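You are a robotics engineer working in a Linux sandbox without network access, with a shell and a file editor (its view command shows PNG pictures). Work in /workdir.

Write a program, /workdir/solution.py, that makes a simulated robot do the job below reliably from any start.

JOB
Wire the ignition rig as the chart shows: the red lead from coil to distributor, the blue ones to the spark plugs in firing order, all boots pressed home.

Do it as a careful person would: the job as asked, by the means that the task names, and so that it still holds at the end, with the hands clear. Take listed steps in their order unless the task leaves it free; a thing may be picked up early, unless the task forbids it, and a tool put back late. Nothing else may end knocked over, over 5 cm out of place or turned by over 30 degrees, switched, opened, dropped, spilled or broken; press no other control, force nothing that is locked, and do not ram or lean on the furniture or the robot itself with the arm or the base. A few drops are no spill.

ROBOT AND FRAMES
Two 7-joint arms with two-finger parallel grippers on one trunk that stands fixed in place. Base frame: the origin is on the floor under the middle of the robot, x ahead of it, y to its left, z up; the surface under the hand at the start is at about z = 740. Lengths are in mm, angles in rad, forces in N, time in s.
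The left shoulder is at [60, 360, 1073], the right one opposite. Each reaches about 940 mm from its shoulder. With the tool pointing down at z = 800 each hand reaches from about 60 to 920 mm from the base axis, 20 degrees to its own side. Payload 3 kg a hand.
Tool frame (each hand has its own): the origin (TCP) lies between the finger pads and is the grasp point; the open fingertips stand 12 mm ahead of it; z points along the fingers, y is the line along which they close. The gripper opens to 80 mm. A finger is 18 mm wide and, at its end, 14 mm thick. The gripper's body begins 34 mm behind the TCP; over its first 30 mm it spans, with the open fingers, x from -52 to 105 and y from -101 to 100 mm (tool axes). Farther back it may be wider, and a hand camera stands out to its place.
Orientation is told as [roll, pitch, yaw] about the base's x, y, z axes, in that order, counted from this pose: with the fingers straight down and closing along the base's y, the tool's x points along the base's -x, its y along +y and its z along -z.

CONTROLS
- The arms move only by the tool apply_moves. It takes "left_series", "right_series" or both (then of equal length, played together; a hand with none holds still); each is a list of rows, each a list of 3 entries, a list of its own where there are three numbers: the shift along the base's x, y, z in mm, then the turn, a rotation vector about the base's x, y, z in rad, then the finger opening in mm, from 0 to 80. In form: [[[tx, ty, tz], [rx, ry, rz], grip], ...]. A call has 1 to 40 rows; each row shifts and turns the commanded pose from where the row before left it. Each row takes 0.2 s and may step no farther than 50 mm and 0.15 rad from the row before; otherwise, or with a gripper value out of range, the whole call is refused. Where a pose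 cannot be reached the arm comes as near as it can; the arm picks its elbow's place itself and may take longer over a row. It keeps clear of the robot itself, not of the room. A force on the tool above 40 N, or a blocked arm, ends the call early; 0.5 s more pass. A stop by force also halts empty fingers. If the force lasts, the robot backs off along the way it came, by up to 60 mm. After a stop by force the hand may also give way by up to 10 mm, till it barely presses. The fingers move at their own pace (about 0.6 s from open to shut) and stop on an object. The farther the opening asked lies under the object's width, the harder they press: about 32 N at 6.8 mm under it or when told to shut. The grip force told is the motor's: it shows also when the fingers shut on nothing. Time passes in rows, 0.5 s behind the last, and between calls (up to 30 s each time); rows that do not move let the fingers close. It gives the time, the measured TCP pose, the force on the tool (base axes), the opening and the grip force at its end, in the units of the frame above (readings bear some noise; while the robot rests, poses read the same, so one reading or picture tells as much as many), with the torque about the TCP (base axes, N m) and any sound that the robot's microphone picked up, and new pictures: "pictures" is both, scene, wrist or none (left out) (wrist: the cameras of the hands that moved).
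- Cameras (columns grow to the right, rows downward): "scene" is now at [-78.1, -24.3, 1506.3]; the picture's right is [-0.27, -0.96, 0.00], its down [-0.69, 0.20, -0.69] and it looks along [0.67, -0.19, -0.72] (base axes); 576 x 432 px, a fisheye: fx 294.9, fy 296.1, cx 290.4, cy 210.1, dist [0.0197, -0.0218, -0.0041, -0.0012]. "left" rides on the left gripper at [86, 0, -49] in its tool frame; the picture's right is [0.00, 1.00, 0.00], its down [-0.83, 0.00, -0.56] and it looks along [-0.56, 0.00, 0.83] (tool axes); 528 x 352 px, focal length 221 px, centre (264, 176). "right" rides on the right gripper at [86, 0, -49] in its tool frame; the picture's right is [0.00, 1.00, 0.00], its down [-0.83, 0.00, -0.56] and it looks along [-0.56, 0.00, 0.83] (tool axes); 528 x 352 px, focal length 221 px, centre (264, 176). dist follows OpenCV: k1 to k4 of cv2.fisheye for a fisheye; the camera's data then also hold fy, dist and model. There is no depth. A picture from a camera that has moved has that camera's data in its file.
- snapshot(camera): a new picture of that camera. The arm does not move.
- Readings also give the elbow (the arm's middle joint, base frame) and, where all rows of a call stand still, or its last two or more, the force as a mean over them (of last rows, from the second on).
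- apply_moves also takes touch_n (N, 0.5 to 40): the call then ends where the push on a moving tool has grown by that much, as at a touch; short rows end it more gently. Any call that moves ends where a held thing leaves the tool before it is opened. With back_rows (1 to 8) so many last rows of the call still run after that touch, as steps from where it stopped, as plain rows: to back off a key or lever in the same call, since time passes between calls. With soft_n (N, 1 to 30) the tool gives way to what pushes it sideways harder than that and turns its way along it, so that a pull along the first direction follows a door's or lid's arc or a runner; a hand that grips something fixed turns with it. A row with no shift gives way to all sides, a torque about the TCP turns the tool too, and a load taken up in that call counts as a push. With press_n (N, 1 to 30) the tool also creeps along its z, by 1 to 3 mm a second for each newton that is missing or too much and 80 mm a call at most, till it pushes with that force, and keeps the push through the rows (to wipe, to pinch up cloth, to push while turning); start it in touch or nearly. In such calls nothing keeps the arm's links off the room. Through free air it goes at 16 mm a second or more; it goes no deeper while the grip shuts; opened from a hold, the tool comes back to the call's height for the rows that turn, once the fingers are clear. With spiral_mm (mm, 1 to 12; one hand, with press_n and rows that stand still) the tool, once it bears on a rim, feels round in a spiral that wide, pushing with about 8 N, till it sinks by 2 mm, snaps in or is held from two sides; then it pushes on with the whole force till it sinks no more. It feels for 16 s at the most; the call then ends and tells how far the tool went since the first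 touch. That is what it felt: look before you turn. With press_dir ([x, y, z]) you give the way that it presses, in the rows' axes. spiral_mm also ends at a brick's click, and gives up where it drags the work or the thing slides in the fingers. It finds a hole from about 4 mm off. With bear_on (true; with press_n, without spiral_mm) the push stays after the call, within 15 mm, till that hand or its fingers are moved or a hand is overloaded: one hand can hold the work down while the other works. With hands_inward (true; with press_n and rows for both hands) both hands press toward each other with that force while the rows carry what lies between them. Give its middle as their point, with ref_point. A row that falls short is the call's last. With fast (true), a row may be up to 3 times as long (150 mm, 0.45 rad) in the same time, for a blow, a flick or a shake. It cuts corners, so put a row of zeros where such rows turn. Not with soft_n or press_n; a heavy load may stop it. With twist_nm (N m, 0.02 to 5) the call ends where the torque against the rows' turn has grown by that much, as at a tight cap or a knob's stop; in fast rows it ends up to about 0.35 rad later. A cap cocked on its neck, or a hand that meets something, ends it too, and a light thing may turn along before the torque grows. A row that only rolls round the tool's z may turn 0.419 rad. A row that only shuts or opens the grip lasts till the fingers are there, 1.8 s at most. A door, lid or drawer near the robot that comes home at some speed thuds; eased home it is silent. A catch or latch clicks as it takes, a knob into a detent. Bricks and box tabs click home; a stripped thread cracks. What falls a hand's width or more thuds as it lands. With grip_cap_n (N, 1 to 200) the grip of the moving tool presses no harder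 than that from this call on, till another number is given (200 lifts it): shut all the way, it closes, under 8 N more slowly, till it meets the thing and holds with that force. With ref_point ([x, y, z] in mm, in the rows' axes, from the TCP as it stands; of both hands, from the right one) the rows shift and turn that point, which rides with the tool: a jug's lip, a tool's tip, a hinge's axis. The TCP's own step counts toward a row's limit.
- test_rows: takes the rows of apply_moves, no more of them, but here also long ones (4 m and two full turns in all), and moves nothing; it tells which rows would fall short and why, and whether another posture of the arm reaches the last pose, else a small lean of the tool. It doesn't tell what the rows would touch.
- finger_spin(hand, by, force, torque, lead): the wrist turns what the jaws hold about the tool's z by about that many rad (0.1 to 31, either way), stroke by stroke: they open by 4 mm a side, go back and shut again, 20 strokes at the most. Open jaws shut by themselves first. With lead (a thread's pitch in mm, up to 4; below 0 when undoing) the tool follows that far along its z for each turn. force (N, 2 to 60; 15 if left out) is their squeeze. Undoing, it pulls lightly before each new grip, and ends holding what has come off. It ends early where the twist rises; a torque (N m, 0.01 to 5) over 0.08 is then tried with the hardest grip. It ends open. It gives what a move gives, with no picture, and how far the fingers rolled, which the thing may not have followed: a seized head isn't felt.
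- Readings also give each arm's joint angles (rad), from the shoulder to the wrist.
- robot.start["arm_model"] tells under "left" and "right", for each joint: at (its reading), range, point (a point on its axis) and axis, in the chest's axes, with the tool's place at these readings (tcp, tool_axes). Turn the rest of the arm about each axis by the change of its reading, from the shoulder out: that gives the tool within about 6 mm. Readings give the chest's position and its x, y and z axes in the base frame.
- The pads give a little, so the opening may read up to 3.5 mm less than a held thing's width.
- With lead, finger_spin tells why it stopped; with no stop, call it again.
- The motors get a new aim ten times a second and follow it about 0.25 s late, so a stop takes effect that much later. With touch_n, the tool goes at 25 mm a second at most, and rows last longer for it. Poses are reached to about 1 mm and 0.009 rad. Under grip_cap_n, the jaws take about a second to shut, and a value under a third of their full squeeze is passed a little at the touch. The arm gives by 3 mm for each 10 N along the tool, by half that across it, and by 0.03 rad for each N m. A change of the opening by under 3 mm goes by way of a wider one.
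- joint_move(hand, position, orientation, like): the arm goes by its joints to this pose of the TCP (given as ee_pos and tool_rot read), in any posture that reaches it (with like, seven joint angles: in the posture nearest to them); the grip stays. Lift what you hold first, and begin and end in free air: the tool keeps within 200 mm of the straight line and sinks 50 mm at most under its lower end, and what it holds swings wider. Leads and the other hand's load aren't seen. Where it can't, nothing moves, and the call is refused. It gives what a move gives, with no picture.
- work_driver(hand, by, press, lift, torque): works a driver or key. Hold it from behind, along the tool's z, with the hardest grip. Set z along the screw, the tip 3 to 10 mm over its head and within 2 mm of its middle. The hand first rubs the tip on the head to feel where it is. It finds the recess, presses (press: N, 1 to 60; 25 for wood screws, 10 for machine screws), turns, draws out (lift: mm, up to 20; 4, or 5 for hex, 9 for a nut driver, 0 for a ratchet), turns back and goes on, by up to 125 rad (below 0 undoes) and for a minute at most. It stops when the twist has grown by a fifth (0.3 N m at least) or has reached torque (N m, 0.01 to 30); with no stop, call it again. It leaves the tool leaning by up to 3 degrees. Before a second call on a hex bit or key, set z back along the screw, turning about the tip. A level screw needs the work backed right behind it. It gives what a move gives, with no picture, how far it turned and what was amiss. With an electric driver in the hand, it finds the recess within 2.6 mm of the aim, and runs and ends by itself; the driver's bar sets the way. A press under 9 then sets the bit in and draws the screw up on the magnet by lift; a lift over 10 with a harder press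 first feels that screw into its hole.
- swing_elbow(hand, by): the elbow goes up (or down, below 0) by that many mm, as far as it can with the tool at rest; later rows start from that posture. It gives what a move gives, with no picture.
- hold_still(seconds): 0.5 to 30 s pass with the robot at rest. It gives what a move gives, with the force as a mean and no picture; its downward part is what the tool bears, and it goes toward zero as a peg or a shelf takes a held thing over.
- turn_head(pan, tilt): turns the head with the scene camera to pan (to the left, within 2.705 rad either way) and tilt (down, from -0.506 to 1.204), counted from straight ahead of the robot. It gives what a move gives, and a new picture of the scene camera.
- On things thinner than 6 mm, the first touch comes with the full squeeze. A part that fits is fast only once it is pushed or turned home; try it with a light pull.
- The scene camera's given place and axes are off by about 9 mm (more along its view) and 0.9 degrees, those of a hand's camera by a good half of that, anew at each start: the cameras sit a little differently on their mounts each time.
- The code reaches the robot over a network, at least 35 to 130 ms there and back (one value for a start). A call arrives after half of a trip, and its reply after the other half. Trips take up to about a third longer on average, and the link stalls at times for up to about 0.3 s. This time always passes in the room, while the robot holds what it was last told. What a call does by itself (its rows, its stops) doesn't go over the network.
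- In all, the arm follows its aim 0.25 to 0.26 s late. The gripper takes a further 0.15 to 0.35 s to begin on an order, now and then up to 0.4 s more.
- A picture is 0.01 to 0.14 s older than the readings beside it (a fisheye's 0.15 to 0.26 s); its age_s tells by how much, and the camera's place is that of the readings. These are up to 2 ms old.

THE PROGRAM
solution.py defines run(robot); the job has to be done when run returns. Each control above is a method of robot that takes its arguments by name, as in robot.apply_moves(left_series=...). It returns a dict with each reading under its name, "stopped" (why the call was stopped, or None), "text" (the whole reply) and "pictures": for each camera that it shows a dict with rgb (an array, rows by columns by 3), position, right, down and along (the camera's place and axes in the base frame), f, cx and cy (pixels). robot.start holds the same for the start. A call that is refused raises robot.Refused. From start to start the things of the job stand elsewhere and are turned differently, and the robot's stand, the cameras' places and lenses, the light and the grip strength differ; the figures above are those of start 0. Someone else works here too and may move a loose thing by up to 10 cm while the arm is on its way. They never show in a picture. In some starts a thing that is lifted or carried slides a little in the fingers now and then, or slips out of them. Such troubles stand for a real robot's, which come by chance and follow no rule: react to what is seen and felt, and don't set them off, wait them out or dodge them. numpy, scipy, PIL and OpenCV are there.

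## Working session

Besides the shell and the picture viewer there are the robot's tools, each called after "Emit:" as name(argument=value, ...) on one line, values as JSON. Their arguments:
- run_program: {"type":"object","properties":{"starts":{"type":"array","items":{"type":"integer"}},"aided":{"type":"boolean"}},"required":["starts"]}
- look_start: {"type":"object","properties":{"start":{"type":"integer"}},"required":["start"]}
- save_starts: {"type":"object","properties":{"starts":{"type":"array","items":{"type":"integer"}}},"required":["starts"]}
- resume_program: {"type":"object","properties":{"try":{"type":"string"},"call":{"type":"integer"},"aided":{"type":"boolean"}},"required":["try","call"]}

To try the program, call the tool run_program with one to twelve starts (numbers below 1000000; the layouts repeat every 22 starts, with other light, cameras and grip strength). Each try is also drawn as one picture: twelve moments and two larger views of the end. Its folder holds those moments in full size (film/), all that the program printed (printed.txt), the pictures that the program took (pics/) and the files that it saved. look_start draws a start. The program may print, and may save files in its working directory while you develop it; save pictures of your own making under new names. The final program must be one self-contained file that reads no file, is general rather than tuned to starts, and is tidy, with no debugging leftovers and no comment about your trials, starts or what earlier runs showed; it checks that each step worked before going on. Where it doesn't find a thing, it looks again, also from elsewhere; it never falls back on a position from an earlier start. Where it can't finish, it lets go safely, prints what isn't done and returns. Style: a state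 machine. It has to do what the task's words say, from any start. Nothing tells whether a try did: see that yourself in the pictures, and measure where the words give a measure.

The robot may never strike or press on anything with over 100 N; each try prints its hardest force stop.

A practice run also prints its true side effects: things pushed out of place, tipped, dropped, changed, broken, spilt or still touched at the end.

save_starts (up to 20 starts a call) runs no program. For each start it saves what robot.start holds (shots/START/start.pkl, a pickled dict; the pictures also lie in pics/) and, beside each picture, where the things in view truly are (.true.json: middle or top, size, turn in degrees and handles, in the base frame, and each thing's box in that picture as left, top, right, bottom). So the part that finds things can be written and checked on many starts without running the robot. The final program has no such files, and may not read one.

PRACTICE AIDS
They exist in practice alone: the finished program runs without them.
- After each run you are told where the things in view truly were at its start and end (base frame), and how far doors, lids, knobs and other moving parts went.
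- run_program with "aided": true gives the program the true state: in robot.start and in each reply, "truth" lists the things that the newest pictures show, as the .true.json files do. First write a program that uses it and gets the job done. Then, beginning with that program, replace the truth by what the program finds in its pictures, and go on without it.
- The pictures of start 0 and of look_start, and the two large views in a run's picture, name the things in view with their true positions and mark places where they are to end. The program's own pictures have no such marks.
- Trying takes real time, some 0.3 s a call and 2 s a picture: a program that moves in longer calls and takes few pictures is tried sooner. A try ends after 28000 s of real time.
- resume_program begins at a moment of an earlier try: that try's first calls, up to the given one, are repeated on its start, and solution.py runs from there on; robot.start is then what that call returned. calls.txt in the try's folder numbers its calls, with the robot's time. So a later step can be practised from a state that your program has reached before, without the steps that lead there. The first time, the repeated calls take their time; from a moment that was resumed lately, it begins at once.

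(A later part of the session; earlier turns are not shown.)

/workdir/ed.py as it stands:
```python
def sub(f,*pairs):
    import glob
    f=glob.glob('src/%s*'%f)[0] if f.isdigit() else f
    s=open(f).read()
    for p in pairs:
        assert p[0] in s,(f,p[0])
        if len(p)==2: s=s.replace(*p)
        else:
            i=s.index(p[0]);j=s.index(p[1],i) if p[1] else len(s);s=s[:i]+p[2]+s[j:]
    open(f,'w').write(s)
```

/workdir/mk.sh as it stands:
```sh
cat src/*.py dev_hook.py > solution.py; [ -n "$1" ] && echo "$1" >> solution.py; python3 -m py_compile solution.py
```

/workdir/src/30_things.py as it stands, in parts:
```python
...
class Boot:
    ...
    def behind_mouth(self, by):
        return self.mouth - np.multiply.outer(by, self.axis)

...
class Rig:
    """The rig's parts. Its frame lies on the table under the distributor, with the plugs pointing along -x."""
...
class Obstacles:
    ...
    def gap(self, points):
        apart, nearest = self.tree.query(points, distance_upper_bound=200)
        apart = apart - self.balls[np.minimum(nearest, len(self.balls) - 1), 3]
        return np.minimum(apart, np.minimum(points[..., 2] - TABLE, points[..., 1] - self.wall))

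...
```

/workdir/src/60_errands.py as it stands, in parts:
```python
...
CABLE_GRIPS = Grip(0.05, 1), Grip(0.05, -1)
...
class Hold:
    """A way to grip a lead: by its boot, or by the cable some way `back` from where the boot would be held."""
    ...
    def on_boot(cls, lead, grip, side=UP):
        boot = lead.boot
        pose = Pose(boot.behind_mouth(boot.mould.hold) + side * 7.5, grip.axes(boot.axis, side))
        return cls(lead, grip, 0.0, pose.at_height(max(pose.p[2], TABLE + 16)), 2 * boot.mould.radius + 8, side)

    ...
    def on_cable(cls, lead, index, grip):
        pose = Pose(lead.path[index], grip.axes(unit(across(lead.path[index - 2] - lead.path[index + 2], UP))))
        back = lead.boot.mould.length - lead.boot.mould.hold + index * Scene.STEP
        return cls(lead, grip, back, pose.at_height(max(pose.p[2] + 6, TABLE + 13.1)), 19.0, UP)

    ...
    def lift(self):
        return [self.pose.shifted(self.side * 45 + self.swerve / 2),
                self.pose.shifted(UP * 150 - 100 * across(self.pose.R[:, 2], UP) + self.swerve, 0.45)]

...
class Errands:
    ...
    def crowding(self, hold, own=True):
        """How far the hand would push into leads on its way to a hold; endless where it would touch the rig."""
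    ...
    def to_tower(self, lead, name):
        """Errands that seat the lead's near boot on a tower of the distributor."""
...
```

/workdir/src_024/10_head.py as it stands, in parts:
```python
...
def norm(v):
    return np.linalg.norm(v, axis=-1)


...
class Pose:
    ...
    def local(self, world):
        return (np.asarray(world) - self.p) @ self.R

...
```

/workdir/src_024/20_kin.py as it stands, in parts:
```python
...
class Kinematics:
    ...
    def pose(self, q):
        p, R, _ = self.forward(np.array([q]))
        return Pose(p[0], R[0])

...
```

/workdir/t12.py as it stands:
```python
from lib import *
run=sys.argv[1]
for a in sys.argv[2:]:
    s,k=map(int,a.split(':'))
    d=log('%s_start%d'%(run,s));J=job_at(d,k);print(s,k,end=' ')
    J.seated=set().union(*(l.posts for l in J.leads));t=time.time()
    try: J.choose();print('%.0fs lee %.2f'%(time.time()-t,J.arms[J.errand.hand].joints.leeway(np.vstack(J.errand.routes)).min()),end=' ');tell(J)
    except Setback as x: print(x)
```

```bash
cd /workdir && export OMP_NUM_THREADS=1 && python3 - <<'EOF'
from ed import sub
sub('60',
('''    def holds(self, lead''','''    def to_tower(''','''    def overhang(self, hold):
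        """How far a loose boot would knock into the plugs or the coil as it is lifted."""
        boot, rise = hold.lead.boot, hold.lift()[0].p - hold.pose.p
        way = boot.behind_mouth(np.array([4, 20]))[:, None] + np.outer([0.5, 0.75, 1], rise)
        return max(boot.mould.radius + 3 - self.hard.gap(way).min(), 0)

    def holds(self, lead, grips, indices=()):
        """The best holds, each with its cost: on a lead's boot with these grips, or on these points of its cable."""
        on_table = self.rig.frame.local(lead.path)[:, 0] > Rig.NEAR_EDGE - 25
        options = [(0.5 * rank, Hold.on_boot(lead, grip)) for rank, grip in enumerate(grips) if lead.boot.seen]
        options += [(2 + index / 10, Hold.on_cable(lead, index, grip))
                    for index in indices if on_table[index] for grip in CABLE_GRIPS]
        rated = []
        for cost, hold in options:
            cost += sum(3 for miss in self.misses if norm(miss - hold.pose.p) < 10)
            swerving = replace(hold, swerve=-50 * self.rig.ahead)
            straight, aslant = (self.crowding(way) + self.overhang(way) for way in (hold, swerving))
            rated += [(cost + straight, hold)] + [(cost + aslant + 0.5, swerving)] * bool(aslant + 0.5 < straight)
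        return sorted((option for option in rated if np.isfinite(option[0])), key=lambda option: option[0])[:7]

'''),
(', swerves=(0.0, -50 * self.rig.ahead))',')'))
EOF
python3 t12.py 024 59:1 59:3 49:2 49:4 48:12 48:13 61:14 54:3 46:0 && sh mk.sh "LIMITS=10,32" && rm -rf src_025 && cp -r src src_025
```

```text
59 1 5s lee 0.26 aside  left 0.35 0.0 1.9 [-76. 183.  17.] [-10. 518.  19.]
59 3 1s lee 0.34 aside  left -0.2 0.0 4.4 [-75. 185.  17.] [-110.  398.   19.]
49 2 2s lee 0.72 aside  left -0.05 67.0 9.0 [-118.  253.   13.] [-177.  278.   19.]
49 4 2s lee 0.72 aside  left -0.05 67.0 9.0 [-119.  253.   13.] [-177.  278.   19.]
48 12 0s lee 0.72 seat far right right 0.72 0.0 0.7 [-271.  -43.   17.] [ 22. -30. 149.]
48 13 0s lee 0.86 seat near right right 0.72 0.0 12.5 [-252.   55.   17.] [-22. -30. 149.]
61 14 1s lee 0.70 seat near right right 0.72 0.0 15.6 [-248.   50.   17.] [-22. -30. 149.]
54 3 6s lee 0.10 uncross +1  right 0.05 118.0 4.3 [-214. -215.   16.] [-184. -281.   19.]
46 0 2s lee 0.79 aside  left -0.2 0.0 0.9 [-94. -24.  16.] [ -9. 658.  19.]
```

Emit:
run_program(starts=[66,67,71,73,75,76,79,80,81,83,86,87], aided=true)

```text
start 66: the program ran to its end; ended at 1446 s after 965 calls; force stops 0; side effects: none; picture: runs/025_start66/film.png
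truly, at the start (base frame, mm): blue ignition lead middle [499.0, 115.0, 744.0]; black tower boot middle [635.0, 128.0, 749.0], turned -71.0 degrees; orange plug boot middle [608.0, 188.0, 748.0], turned -71.0 degrees; blue ignition lead middle [431.0, 33.0, 747.0]; black tower boot middle [559.0, 16.0, 755.0], turned 72.0 degrees; orange plug boot middle [554.0, 37.0, 750.0], turned 103.0 degrees; blue ignition lead middle [429.0, -164.0, 746.0]; black tower boot middle [564.0, -164.0, 749.0], turned -77.0 degrees; orange plug boot middle [547.0, -114.0, 748.0], turned -81.0 degrees; blue ignition lead middle [424.0, -233.0, 746.0]; black tower boot middle [543.0, -297.0, 749.0], turned -106.0 degrees; orange plug boot middle [546.0, -263.0, 749.0], turned -118.0 degrees; red ignition lead middle [544.0, -403.0, 744.0]; black tower boot middle [649.0, -486.0, 749.0], turned -114.0 degrees; black tower boot middle [676.0, -426.0, 749.0], turned -114.0 degrees; wiring chart middle [853.0, -12.0, 873.0], turned -88.0 degrees
truly, at the end (base frame, mm): blue ignition lead middle [586.0, -112.0, 854.0]; black tower boot middle [679.0, -187.0, 861.0], turned 3.0 degrees; orange plug boot middle [610.0, -27.0, 785.0], turned -90.0 degrees; blue ignition lead middle [543.0, -88.0, 848.0]; black tower boot middle [634.0, -186.0, 861.0], turned -3.0 degrees; orange plug boot middle [610.0, 64.0, 785.0], turned -88.0 degrees; blue ignition lead middle [557.0, -161.0, 868.0]; black tower boot middle [679.0, -232.0, 860.0], turned 176.0 degrees; orange plug boot middle [610.0, -73.0, 785.0], turned -90.0 degrees; blue ignition lead middle [543.0, -108.0, 862.0]; black tower boot middle [634.0, -232.0, 860.0], turned 175.0 degrees; orange plug boot middle [610.0, 19.0,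 785.0], turned -90.0 degrees; red ignition lead middle [549.0, -242.0, 859.0]; black tower boot middle [657.0, -210.0, 860.0], turned 179.0 degrees; black tower boot middle [617.0, -330.0, 785.0], turned -91.0 degrees
All five leads are wired and pressed home.
sim 1446 real 1109 cpu 115 setbacks 0 errands 16

start 67: the program ran to its end; ended at 1468 s after 989 calls; force stops 0; side effects: none; picture: runs/025_start67/film.png
truly, at the start (base frame, mm): blue ignition lead middle [289.0, 136.0, 744.0]; black tower boot middle [424.0, 158.0, 749.0], turned -67.0 degrees; orange plug boot middle [392.0, 216.0, 748.0], turned -67.0 degrees; blue ignition lead middle [308.0, -26.0, 746.0]; black tower boot middle [447.0, -34.0, 749.0], turned -78.0 degrees; orange plug boot middle [418.0, 50.0, 750.0], turned -71.0 degrees; blue ignition lead middle [423.0, 37.0, 744.0]; black tower boot middle [540.0, -34.0, 749.0], turned -108.0 degrees; orange plug boot middle [553.0, 31.0, 748.0], turned -108.0 degrees; blue ignition lead middle [398.0, -218.0, 746.0]; black tower boot middle [530.0, -187.0, 749.0], turned -64.0 degrees; orange plug boot middle [499.0, -136.0, 748.0], turned -65.0 degrees; red ignition lead middle [436.0, -283.0, 747.0]; black tower boot middle [533.0, -376.0, 749.0], turned -122.0 degrees; black tower boot middle [557.0, -329.0, 750.0], turned -124.0 degrees; wiring chart middle [794.0, 55.0, 873.0], turned -97.0 degrees
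truly, at the end (base frame, mm): blue ignition lead middle [493.0, 11.0, 845.0]; black tower boot middle [584.0, -87.0, 860.0], turned -5.0 degrees; orange plug boot middle [560.0, 165.0, 785.0], turned -88.0 degrees; blue ignition lead middle [537.0, -15.0, 852.0]; black tower boot middle [629.0, -87.0, 861.0], turned 11.0 degrees; orange plug boot middle [560.0, 73.0, 785.0], turned -90.0 degrees; blue ignition lead middle [508.0, -62.0, 866.0]; black tower boot middle [629.0, -132.0, 860.0], turned 168.0 degrees; orange plug boot middle [560.0, 27.0, 785.0], turned -90.0 degrees; blue ignition lead middle [494.0, -8.0, 861.0]; black tower boot middle [584.0, -132.0, 860.0], turned 176.0 degrees; orange plug boot middle [560.0, 119.0, 785.0], turned -90.0 degrees; red ignition lead middle [499.0, -141.0, 859.0]; black tower boot middle [607.0, -110.0, 860.0], turned 177.0 degrees; black tower boot middle [567.0, -230.0, 785.0], turned -91.0 degrees
All five leads are wired and pressed home.
sim 1468 real 1143 cpu 129 setbacks 0 errands 17

start 71: the program ran to its end; ended at 1389 s after 928 calls; force stops 0; side effects: none; picture: runs/025_start71/film.png
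truly, at the start (base frame, mm): blue ignition lead middle [504.0, 182.0, 746.0]; black tower boot middle [636.0, 169.0, 749.0], turned -83.0 degrees; orange plug boot middle [630.0, 204.0, 748.0], turned -93.0 degrees; blue ignition lead middle [531.0, 120.0, 747.0]; black tower boot middle [607.0, 8.0, 749.0], turned -134.0 degrees; orange plug boot middle [629.0, 40.0, 749.0], turned -142.0 degrees; blue ignition lead middle [438.0, -88.0, 744.0]; black tower boot middle [571.0, -122.0, 749.0], turned -91.0 degrees; orange plug boot middle [565.0, -56.0, 748.0], turned -91.0 degrees; blue ignition lead middle [451.0, -245.0, 744.0]; black tower boot middle [588.0, -251.0, 749.0], turned -79.0 degrees; orange plug boot middle [568.0, -188.0, 748.0], turned -79.0 degrees; red ignition lead middle [501.0, -395.0, 744.0]; black tower boot middle [631.0, -362.0, 749.0], turned -62.0 degrees; black tower boot middle [600.0, -304.0, 749.0], turned -62.0 degrees; ear defenders middle [900.0, 380.0, 781.0], turned -65.0 degrees
truly, at the end (base frame, mm): blue ignition lead middle [608.0, -110.0, 868.0]; black tower boot middle [729.0, -182.0, 860.0], turned 171.0 degrees; orange plug boot middle [660.0, -23.0, 785.0], turned -90.0 degrees; blue ignition lead middle [593.0, -57.0, 863.0]; black tower boot middle [684.0, -182.0, 860.0], turned 176.0 degrees; orange plug boot middle [660.0, 69.0, 785.0], turned -90.0 degrees; blue ignition lead middle [632.0, -58.0, 858.0]; black tower boot middle [729.0, -137.0, 861.0], turned 20.0 degrees; orange plug boot middle [660.0, 23.0, 785.0], turned -90.0 degrees; blue ignition lead middle [592.0, -37.0, 849.0]; black tower boot middle [684.0, -137.0, 861.0], turned -1.0 degrees; orange plug boot middle [660.0, 115.0, 785.0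], turned -88.0 degrees; red ignition lead middle [599.0, -190.0, 859.0]; black tower boot middle [707.0, -160.0, 860.0], turned 175.0 degrees; black tower boot middle [667.0, -280.0, 785.0], turned -91.0 degrees
All five leads are wired and pressed home.
sim 1388 real 1037 cpu 106 setbacks 0 errands 15

start 73: the program ran to its end; ended at 1424 s after 929 calls; force stops 0; side effects: none; picture: runs/025_start73/film.png
truly, at the start (base frame, mm): blue ignition lead middle [450.0, 146.0, 744.0]; black tower boot middle [584.0, 120.0, 749.0], turned -87.0 degrees; orange plug boot middle [574.0, 186.0, 748.0], turned -87.0 degrees; blue ignition lead middle [382.0, -37.0, 745.0]; black tower boot middle [490.0, -133.0, 756.0], turned -117.0 degrees; orange plug boot middle [520.0, -14.0, 748.0], turned -97.0 degrees; blue ignition lead middle [533.0, -83.0, 744.0]; black tower boot middle [668.0, -67.0, 749.0], turned -71.0 degrees; orange plug boot middle [644.0, -17.0, 748.0], turned -73.0 degrees; blue ignition lead middle [481.0, -247.0, 744.0]; black tower boot middle [615.0, -220.0, 749.0], turned -67.0 degrees; orange plug boot middle [583.0, -168.0, 748.0], turned -67.0 degrees; red ignition lead middle [477.0, -375.0, 746.0]; black tower boot middle [595.0, -415.0, 750.0], turned 64.0 degrees; black tower boot middle [605.0, -380.0, 749.0], turned 95.0 degrees; wiring chart middle [909.0, -76.0, 873.0], turned -90.0 degrees
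truly, at the end (base frame, mm): blue ignition lead middle [607.0, -115.0, 862.0]; black tower boot middle [729.0, -182.0, 860.0], turned 169.0 degrees; orange plug boot middle [660.0, -23.0, 785.0], turned -90.0 degrees; blue ignition lead middle [633.0, -62.0, 854.0]; black tower boot middle [729.0, -137.0, 861.0], turned 26.0 degrees; orange plug boot middle [660.0, 23.0, 785.0], turned -90.0 degrees; blue ignition lead middle [594.0, -58.0, 861.0]; black tower boot middle [684.0, -182.0, 860.0], turned 174.0 degrees; orange plug boot middle [660.0, 69.0, 785.0], turned -90.0 degrees; blue ignition lead middle [595.0, -39.0, 847.0]; black tower boot middle [684.0, -137.0, 860.0], turned -4.0 degrees; orange plug boot middle [660.0, 114.0, 785.0], turned -88.0 degrees; red ignition lead middle [598.0, -198.0, 863.0]; black tower boot middle [667.0, -279.0, 785.0], turned 88.0 degrees; black tower boot middle [706.0, -160.0, 860.0], turned -6.0 degrees
All five leads are wired and pressed home.
sim 1424 real 1094 cpu 99 setbacks 0 errands 15

start 75: the program ran to its end; ended at 1486 s after 1012 calls; force stops 0; side effects: none; picture: runs/025_start75/film.png
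truly, at the start (base frame, mm): blue ignition lead middle [453.0, 279.0, 744.0]; black tower boot middle [573.0, 214.0, 749.0], turned -105.0 degrees; orange plug boot middle [583.0, 279.0, 748.0], turned -105.0 degrees; blue ignition lead middle [417.0, 107.0, 746.0]; black tower boot middle [553.0, 103.0, 749.0], turned -80.0 degrees; orange plug boot middle [534.0, 162.0, 748.0], turned -78.0 degrees; blue ignition lead middle [400.0, 65.0, 751.0]; black tower boot middle [445.0, -54.0, 750.0], turned 12.0 degrees; orange plug boot middle [476.0, -33.0, 749.0], turned 45.0 degrees; blue ignition lead middle [427.0, -123.0, 744.0]; black tower boot middle [559.0, -158.0, 749.0], turned -91.0 degrees; orange plug boot middle [553.0, -92.0, 748.0], turned -91.0 degrees; red ignition lead middle [481.0, -284.0, 744.0]; black tower boot middle [614.0, -284.0, 749.0], turned -76.0 degrees; black tower boot middle [598.0, -220.0, 749.0], turned -76.0 degrees; car battery middle [860.0, -450.0, 835.0], turned -96.0 degrees
truly, at the end (base frame, mm): blue ignition lead middle [558.0, -14.0, 864.0]; black tower boot middle [679.0, -82.0, 860.0], turned 168.0 degrees; orange plug boot middle [610.0, 77.0, 785.0], turned -90.0 degrees; blue ignition lead middle [543.0, 42.0, 858.0]; black tower boot middle [634.0, -82.0, 860.0], turned 179.0 degrees; orange plug boot middle [610.0, 169.0, 785.0], turned -90.0 degrees; blue ignition lead middle [543.0, 59.0, 843.0]; black tower boot middle [634.0, -37.0, 861.0], turned 9.0 degrees; orange plug boot middle [610.0, 214.0, 785.0], turned -87.0 degrees; blue ignition lead middle [587.0, 32.0, 849.0]; black tower boot middle [679.0, -37.0, 860.0], turned 15.0 degrees; orange plug boot middle [610.0, 123.0, 785.0], turned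 -90.0 degrees; red ignition lead middle [549.0, -92.0, 858.0]; black tower boot middle [657.0, -60.0, 860.0], turned -180.0 degrees; black tower boot middle [617.0, -180.0, 785.0], turned -90.0 degrees
All five leads are wired and pressed home.
sim 1486 real 1190 cpu 129 setbacks 0 errands 17

start 76: the program ran to its end; ended at 1558 s after 1071 calls; force stops 0; side effects: none; picture: runs/025_start76/film.png
truly, at the start (base frame, mm): blue ignition lead middle [396.0, 222.0, 744.0]; black tower boot middle [528.0, 184.0, 749.0], turned -92.0 degrees; orange plug boot middle [523.0, 251.0, 748.0], turned -92.0 degrees; blue ignition lead middle [335.0, 59.0, 744.0]; black tower boot middle [471.0, 70.0, 749.0], turned -72.0 degrees; orange plug boot middle [444.0, 130.0, 748.0], turned -72.0 degrees; blue ignition lead middle [342.0, -40.0, 744.0]; black tower boot middle [474.0, -75.0, 749.0], turned -92.0 degrees; orange plug boot middle [469.0, -9.0, 748.0], turned -92.0 degrees; blue ignition lead middle [394.0, -139.0, 744.0]; black tower boot middle [517.0, -185.0, 749.0], turned -96.0 degrees; orange plug boot middle [525.0, -138.0, 748.0], turned -101.0 degrees; red ignition lead middle [382.0, -306.0, 746.0]; black tower boot middle [501.0, -333.0, 750.0], turned 67.0 degrees; black tower boot middle [511.0, -306.0, 749.0], turned 98.0 degrees; wiring chart middle [782.0, 8.0, 873.0], turned -88.0 degrees
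truly, at the end (base frame, mm): blue ignition lead middle [508.0, -65.0, 863.0]; black tower boot middle [629.0, -132.0, 860.0], turned 160.0 degrees; orange plug boot middle [560.0, 27.0, 785.0], turned -90.0 degrees; blue ignition lead middle [539.0, -15.0, 855.0]; black tower boot middle [629.0, -87.0, 861.0], turned 10.0 degrees; orange plug boot middle [560.0, 73.0, 785.0], turned -90.0 degrees; blue ignition lead middle [494.0, 10.0, 848.0]; black tower boot middle [584.0, -87.0, 861.0], turned -4.0 degrees; orange plug boot middle [560.0, 165.0, 785.0], turned -88.0 degrees; blue ignition lead middle [493.0, -10.0, 863.0]; black tower boot middle [584.0, -132.0, 860.0], turned 179.0 degrees; orange plug boot middle [560.0, 119.0, 785.0], turned -90.0 degrees; red ignition lead middle [499.0, -144.0, 863.0]; black tower boot middle [567.0, -229.0, 785.0], turned 87.0 degrees; black tower boot middle [607.0, -110.0, 860.0], turned -4.0 degrees
All five leads are wired and pressed home.
sim 1558 real 1233 cpu 146 setbacks 1 errands 18

start 79: the program ran to its end; ended at 2042 s after 1303 calls; force stops 2, the hardest at 40 N; side effects: none; picture: runs/025_start79/film.png
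truly, at the start (base frame, mm): blue ignition lead middle [348.0, 134.0, 744.0]; black tower boot middle [482.0, 162.0, 749.0], turned -64.0 degrees; orange plug boot middle [447.0, 219.0, 748.0], turned -64.0 degrees; blue ignition lead middle [325.0, 3.0, 744.0]; black tower boot middle [451.0, 56.0, 749.0], turned -53.0 degrees; orange plug boot middle [406.0, 105.0, 748.0], turned -53.0 degrees; blue ignition lead middle [405.0, 41.0, 752.0]; black tower boot middle [517.0, -12.0, 749.0], turned -115.0 degrees; orange plug boot middle [539.0, 51.0, 748.0], turned -113.0 degrees; blue ignition lead middle [360.0, -159.0, 744.0]; black tower boot middle [496.0, -165.0, 749.0], turned -79.0 degrees; orange plug boot middle [477.0, -102.0, 748.0], turned -79.0 degrees; red ignition lead middle [347.0, -319.0, 744.0]; black tower boot middle [480.0, -313.0, 749.0], turned -73.0 degrees; black tower boot middle [461.0, -250.0, 749.0], turned -73.0 degrees; wiring chart middle [809.0, 6.0, 873.0], turned -94.0 degrees
truly, at the end (base frame, mm): blue ignition lead middle [507.0, -60.0, 861.0]; black tower boot middle [629.0, -132.0, 861.0], turned 160.0 degrees; orange plug boot middle [560.0, 27.0, 785.0], turned -90.0 degrees; blue ignition lead middle [492.0, -11.0, 857.0]; black tower boot middle [584.0, -133.0, 860.0], turned 172.0 degrees; orange plug boot middle [560.0, 118.0, 785.0], turned -88.0 degrees; blue ignition lead middle [542.0, -18.0, 857.0]; black tower boot middle [629.0, -87.0, 861.0], turned 1.0 degrees; orange plug boot middle [560.0, 73.0, 785.0], turned -90.0 degrees; blue ignition lead middle [500.0, 2.0, 837.0]; black tower boot middle [584.0, -87.0, 861.0], turned -3.0 degrees; orange plug boot middle [560.0, 164.0, 785.0], turned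 -88.0 degrees; red ignition lead middle [499.0, -140.0, 858.0]; black tower boot middle [607.0, -110.0, 860.0], turned 177.0 degrees; black tower boot middle [567.0, -230.0, 785.0], turned -91.0 degrees
All five leads are wired and pressed home.
sim 2042 real 1535 cpu 191 setbacks 9 errands 26

start 80: the program ran to its end; ended at 1695 s after 1163 calls; force stops 0; side effects: none; picture: runs/025_start80/film.png
truly, at the start (base frame, mm): blue ignition lead middle [455.0, 144.0, 748.0]; black tower boot middle [555.0, 229.0, 764.0], turned 120.0 degrees; orange plug boot middle [540.0, 230.0, 749.0], turned 149.0 degrees; blue ignition lead middle [576.0, 49.0, 746.0]; black tower boot middle [701.0, 100.0, 749.0], turned -57.0 degrees; orange plug boot middle [663.0, 148.0, 748.0], turned -54.0 degrees; blue ignition lead middle [529.0, 57.0, 750.0]; black tower boot middle [627.0, -42.0, 749.0], turned -119.0 degrees; orange plug boot middle [666.0, 46.0, 750.0], turned -111.0 degrees; blue ignition lead middle [509.0, -156.0, 744.0]; black tower boot middle [642.0, -187.0, 749.0], turned -90.0 degrees; orange plug boot middle [634.0, -121.0, 748.0], turned -90.0 degrees; red ignition lead middle [580.0, -170.0, 750.0]; black tower boot middle [672.0, -264.0, 749.0], turned -120.0 degrees; black tower boot middle [706.0, -207.0, 749.0], turned -121.0 degrees; ear defenders middle [950.0, 430.0, 781.0], turned -65.0 degrees
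truly, at the end (base frame, mm): blue ignition lead middle [645.0, 10.0, 849.0]; black tower boot middle [734.0, -87.0, 860.0], turned -13.0 degrees; orange plug boot middle [710.0, 164.0, 785.0], turned -88.0 degrees; blue ignition lead middle [644.0, -8.0, 864.0]; black tower boot middle [734.0, -133.0, 860.0], turned 178.0 degrees; orange plug boot middle [710.0, 119.0, 785.0], turned -90.0 degrees; blue ignition lead middle [658.0, -65.0, 862.0]; black tower boot middle [779.0, -132.0, 860.0], turned 161.0 degrees; orange plug boot middle [710.0, 27.0, 785.0], turned -90.0 degrees; blue ignition lead middle [690.0, -14.0, 856.0]; black tower boot middle [779.0, -87.0, 861.0], turned 10.0 degrees; orange plug boot middle [710.0, 73.0, 785.0], turned -90.0 degrees; red ignition lead middle [648.0, -150.0, 860.0]; black tower boot middle [757.0, -110.0, 860.0], turned -178.0 degrees; black tower boot middle [717.0, -230.0, 785.0], turned -90.0 degrees
All five leads are wired and pressed home.
sim 1695 real 1308 cpu 138 setbacks 0 errands 19

start 81: the program ran to its end; ended at 1650 s after 1127 calls; force stops 0; side effects: none; picture: runs/025_start81/film.png
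truly, at the start (base frame, mm): blue ignition lead middle [342.0, 256.0, 744.0]; black tower boot middle [476.0, 226.0, 749.0], turned -89.0 degrees; orange plug boot middle [467.0, 292.0, 748.0], turned -89.0 degrees; blue ignition lead middle [304.0, 9.0, 744.0]; black tower boot middle [435.0, 28.0, 749.0], turned -67.0 degrees; orange plug boot middle [415.0, 77.0, 748.0], turned -72.0 degrees; blue ignition lead middle [403.0, 105.0, 747.0]; black tower boot middle [528.0, 58.0, 749.0], turned -100.0 degrees; orange plug boot middle [532.0, 124.0, 748.0], turned -100.0 degrees; blue ignition lead middle [348.0, -60.0, 748.0]; black tower boot middle [456.0, -145.0, 749.0], turned -116.0 degrees; orange plug boot middle [471.0, -90.0, 748.0], turned -120.0 degrees; red ignition lead middle [395.0, -166.0, 744.0]; black tower boot middle [490.0, -247.0, 749.0], turned -128.0 degrees; black tower boot middle [530.0, -195.0, 749.0], turned -128.0 degrees; ear defenders middle [800.0, 480.0, 781.0], turned -65.0 degrees
truly, at the end (base frame, mm): blue ignition lead middle [506.0, -14.0, 865.0]; black tower boot middle [629.0, -82.0, 860.0], turned 171.0 degrees; orange plug boot middle [560.0, 77.0, 785.0], turned -89.0 degrees; blue ignition lead middle [494.0, 41.0, 860.0]; black tower boot middle [584.0, -82.0, 860.0], turned 173.0 degrees; orange plug boot middle [560.0, 169.0, 785.0], turned -90.0 degrees; blue ignition lead middle [536.0, 34.0, 847.0]; black tower boot middle [630.0, -37.0, 861.0], turned 5.0 degrees; orange plug boot middle [559.0, 123.0, 785.0], turned -90.0 degrees; blue ignition lead middle [493.0, 60.0, 846.0]; black tower boot middle [584.0, -37.0, 860.0], turned -3.0 degrees; orange plug boot middle [560.0, 214.0, 785.0], turned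 -88.0 degrees; red ignition lead middle [501.0, -113.0, 871.0]; black tower boot middle [607.0, -60.0, 860.0], turned -178.0 degrees; black tower boot middle [567.0, -180.0, 785.0], turned -91.0 degrees
All five leads are wired and pressed home.
sim 1650 real 1309 cpu 143 setbacks 4 errands 19

start 83: the program ran to its end; ended at 1555 s after 981 calls; force stops 0; side effects: none; picture: runs/025_start83/film.png
truly, at the start (base frame, mm): blue ignition lead middle [425.0, 229.0, 744.0]; black tower boot middle [551.0, 177.0, 749.0], turned -99.0 degrees; orange plug boot middle [554.0, 243.0, 748.0], turned -99.0 degrees; blue ignition lead middle [464.0, 58.0, 744.0]; black tower boot middle [599.0, 41.0, 749.0], turned -83.0 degrees; orange plug boot middle [585.0, 106.0, 748.0], turned -83.0 degrees; blue ignition lead middle [431.0, -44.0, 744.0]; black tower boot middle [562.0, -83.0, 749.0], turned -93.0 degrees; orange plug boot middle [559.0, -17.0, 748.0], turned -93.0 degrees; blue ignition lead middle [581.0, -211.0, 745.0]; black tower boot middle [595.0, -77.0, 750.0], turned 161.0 degrees; orange plug boot middle [637.0, -96.0, 749.0], turned 169.0 degrees; red ignition lead middle [634.0, -391.0, 744.0]; black tower boot middle [693.0, -277.0, 749.0], turned -13.0 degrees; black tower boot middle [660.0, -261.0, 749.0], turned -24.0 degrees; wiring chart middle [905.0, 104.0, 873.0], turned -91.0 degrees
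truly, at the end (base frame, mm): blue ignition lead middle [608.0, -62.0, 867.0]; black tower boot middle [729.0, -132.0, 860.0], turned 171.0 degrees; orange plug boot middle [660.0, 27.0, 785.0], turned -90.0 degrees; blue ignition lead middle [636.0, -13.0, 855.0]; black tower boot middle [729.0, -87.0, 861.0], turned 10.0 degrees; orange plug boot middle [660.0, 73.0, 785.0], turned -90.0 degrees; blue ignition lead middle [593.0, 11.0, 847.0]; black tower boot middle [684.0, -87.0, 860.0], turned -5.0 degrees; orange plug boot middle [660.0, 164.0, 785.0], turned -88.0 degrees; blue ignition lead middle [592.0, -8.0, 861.0]; black tower boot middle [684.0, -132.0, 860.0], turned 178.0 degrees; orange plug boot middle [660.0, 119.0, 785.0], turned -90.0 degrees; red ignition lead middle [599.0, -141.0, 858.0]; black tower boot middle [707.0, -110.0, 860.0], turned 173.0 degrees; black tower boot middle [667.0, -230.0, 785.0], turned -91.0 degrees
All five leads are wired and pressed home.
sim 1555 real 1138 cpu 122 setbacks 1 errands 16

start 86: the program ran to its end; ended at 1420 s after 946 calls; force stops 0; side effects: none; picture: runs/025_start86/film.png
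truly, at the start (base frame, mm): blue ignition lead middle [498.0, 368.0, 744.0]; black tower boot middle [612.0, 291.0, 749.0], turned -111.0 degrees; orange plug boot middle [628.0, 355.0, 748.0], turned -111.0 degrees; blue ignition lead middle [425.0, 111.0, 744.0]; black tower boot middle [561.0, 120.0, 749.0], turned -72.0 degrees; orange plug boot middle [534.0, 181.0, 748.0], turned -72.0 degrees; blue ignition lead middle [433.0, -20.0, 744.0]; black tower boot middle [567.0, 10.0, 749.0], turned -64.0 degrees; orange plug boot middle [532.0, 66.0, 748.0], turned -64.0 degrees; blue ignition lead middle [417.0, -128.0, 747.0]; black tower boot middle [550.0, -122.0, 750.0], turned -75.0 degrees; orange plug boot middle [537.0, -85.0, 748.0], turned -84.0 degrees; red ignition lead middle [407.0, -179.0, 746.0]; black tower boot middle [505.0, -265.0, 749.0], turned -118.0 degrees; black tower boot middle [527.0, -233.0, 749.0], turned -127.0 degrees; wiring chart middle [845.0, 67.0, 873.0], turned -84.0 degrees
truly, at the end (base frame, mm): blue ignition lead middle [587.0, 34.0, 851.0]; black tower boot middle [679.0, -37.0, 861.0], turned 9.0 degrees; orange plug boot middle [610.0, 123.0, 785.0], turned -90.0 degrees; blue ignition lead middle [557.0, -14.0, 862.0]; black tower boot middle [679.0, -82.0, 860.0], turned 159.0 degrees; orange plug boot middle [610.0, 77.0, 785.0], turned -90.0 degrees; blue ignition lead middle [544.0, 60.0, 844.0]; black tower boot middle [634.0, -37.0, 860.0], turned -7.0 degrees; orange plug boot middle [610.0, 214.0, 785.0], turned -88.0 degrees; blue ignition lead middle [545.0, 40.0, 860.0]; black tower boot middle [634.0, -83.0, 860.0], turned 167.0 degrees; orange plug boot middle [610.0, 169.0, 785.0], turned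 -90.0 degrees; red ignition lead middle [549.0, -95.0, 862.0]; black tower boot middle [617.0, -180.0, 785.0], turned 88.0 degrees; black tower boot middle [657.0, -60.0, 860.0], turned -1.0 degrees
All five leads are wired and pressed home.
sim 1420 real 1137 cpu 122 setbacks 0 errands 16

start 87: the program ran to its end; ended at 1266 s after 841 calls; force stops 0; side effects: none; picture: runs/025_start87/film.png
truly, at the start (base frame, mm): blue ignition lead middle [443.0, 274.0, 744.0]; black tower boot middle [563.0, 208.0, 749.0], turned -105.0 degrees; orange plug boot middle [574.0, 274.0, 748.0], turned -105.0 degrees; blue ignition lead middle [392.0, 96.0, 744.0]; black tower boot middle [527.0, 73.0, 749.0], turned -86.0 degrees; orange plug boot middle [516.0, 138.0, 748.0], turned -86.0 degrees; blue ignition lead middle [385.0, -59.0, 744.0]; black tower boot middle [522.0, -62.0, 749.0], turned -78.0 degrees; orange plug boot middle [501.0, 1.0, 748.0], turned -78.0 degrees; blue ignition lead middle [454.0, -189.0, 744.0]; black tower boot middle [587.0, -171.0, 749.0], turned -67.0 degrees; orange plug boot middle [563.0, -119.0, 748.0], turned -72.0 degrees; red ignition lead middle [450.0, -277.0, 750.0]; black tower boot middle [559.0, -342.0, 750.0], turned 50.0 degrees; black tower boot middle [569.0, -318.0, 751.0], turned 80.0 degrees; wiring chart middle [832.0, 29.0, 873.0], turned -90.0 degrees
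truly, at the end (base frame, mm): blue ignition lead middle [557.0, -64.0, 864.0]; black tower boot middle [679.0, -132.0, 860.0], turned 164.0 degrees; orange plug boot middle [610.0, 27.0, 785.0], turned -90.0 degrees; blue ignition lead middle [586.0, -14.0, 854.0]; black tower boot middle [679.0, -87.0, 861.0], turned 14.0 degrees; orange plug boot middle [610.0, 73.0, 785.0], turned -90.0 degrees; blue ignition lead middle [544.0, 11.0, 848.0]; black tower boot middle [634.0, -87.0, 860.0], turned -2.0 degrees; orange plug boot middle [610.0, 164.0, 785.0], turned -88.0 degrees; blue ignition lead middle [543.0, -9.0, 863.0]; black tower boot middle [634.0, -133.0, 860.0], turned 178.0 degrees; orange plug boot middle [610.0, 119.0, 785.0], turned -90.0 degrees; red ignition lead middle [550.0, -142.0, 862.0]; black tower boot middle [617.0, -230.0, 785.0], turned 88.0 degrees; black tower boot middle [657.0, -110.0, 860.0], turned -2.0 degrees
All five leads are wired and pressed home.
sim 1266 real 1042 cpu 106 setbacks 0 errands 14
```

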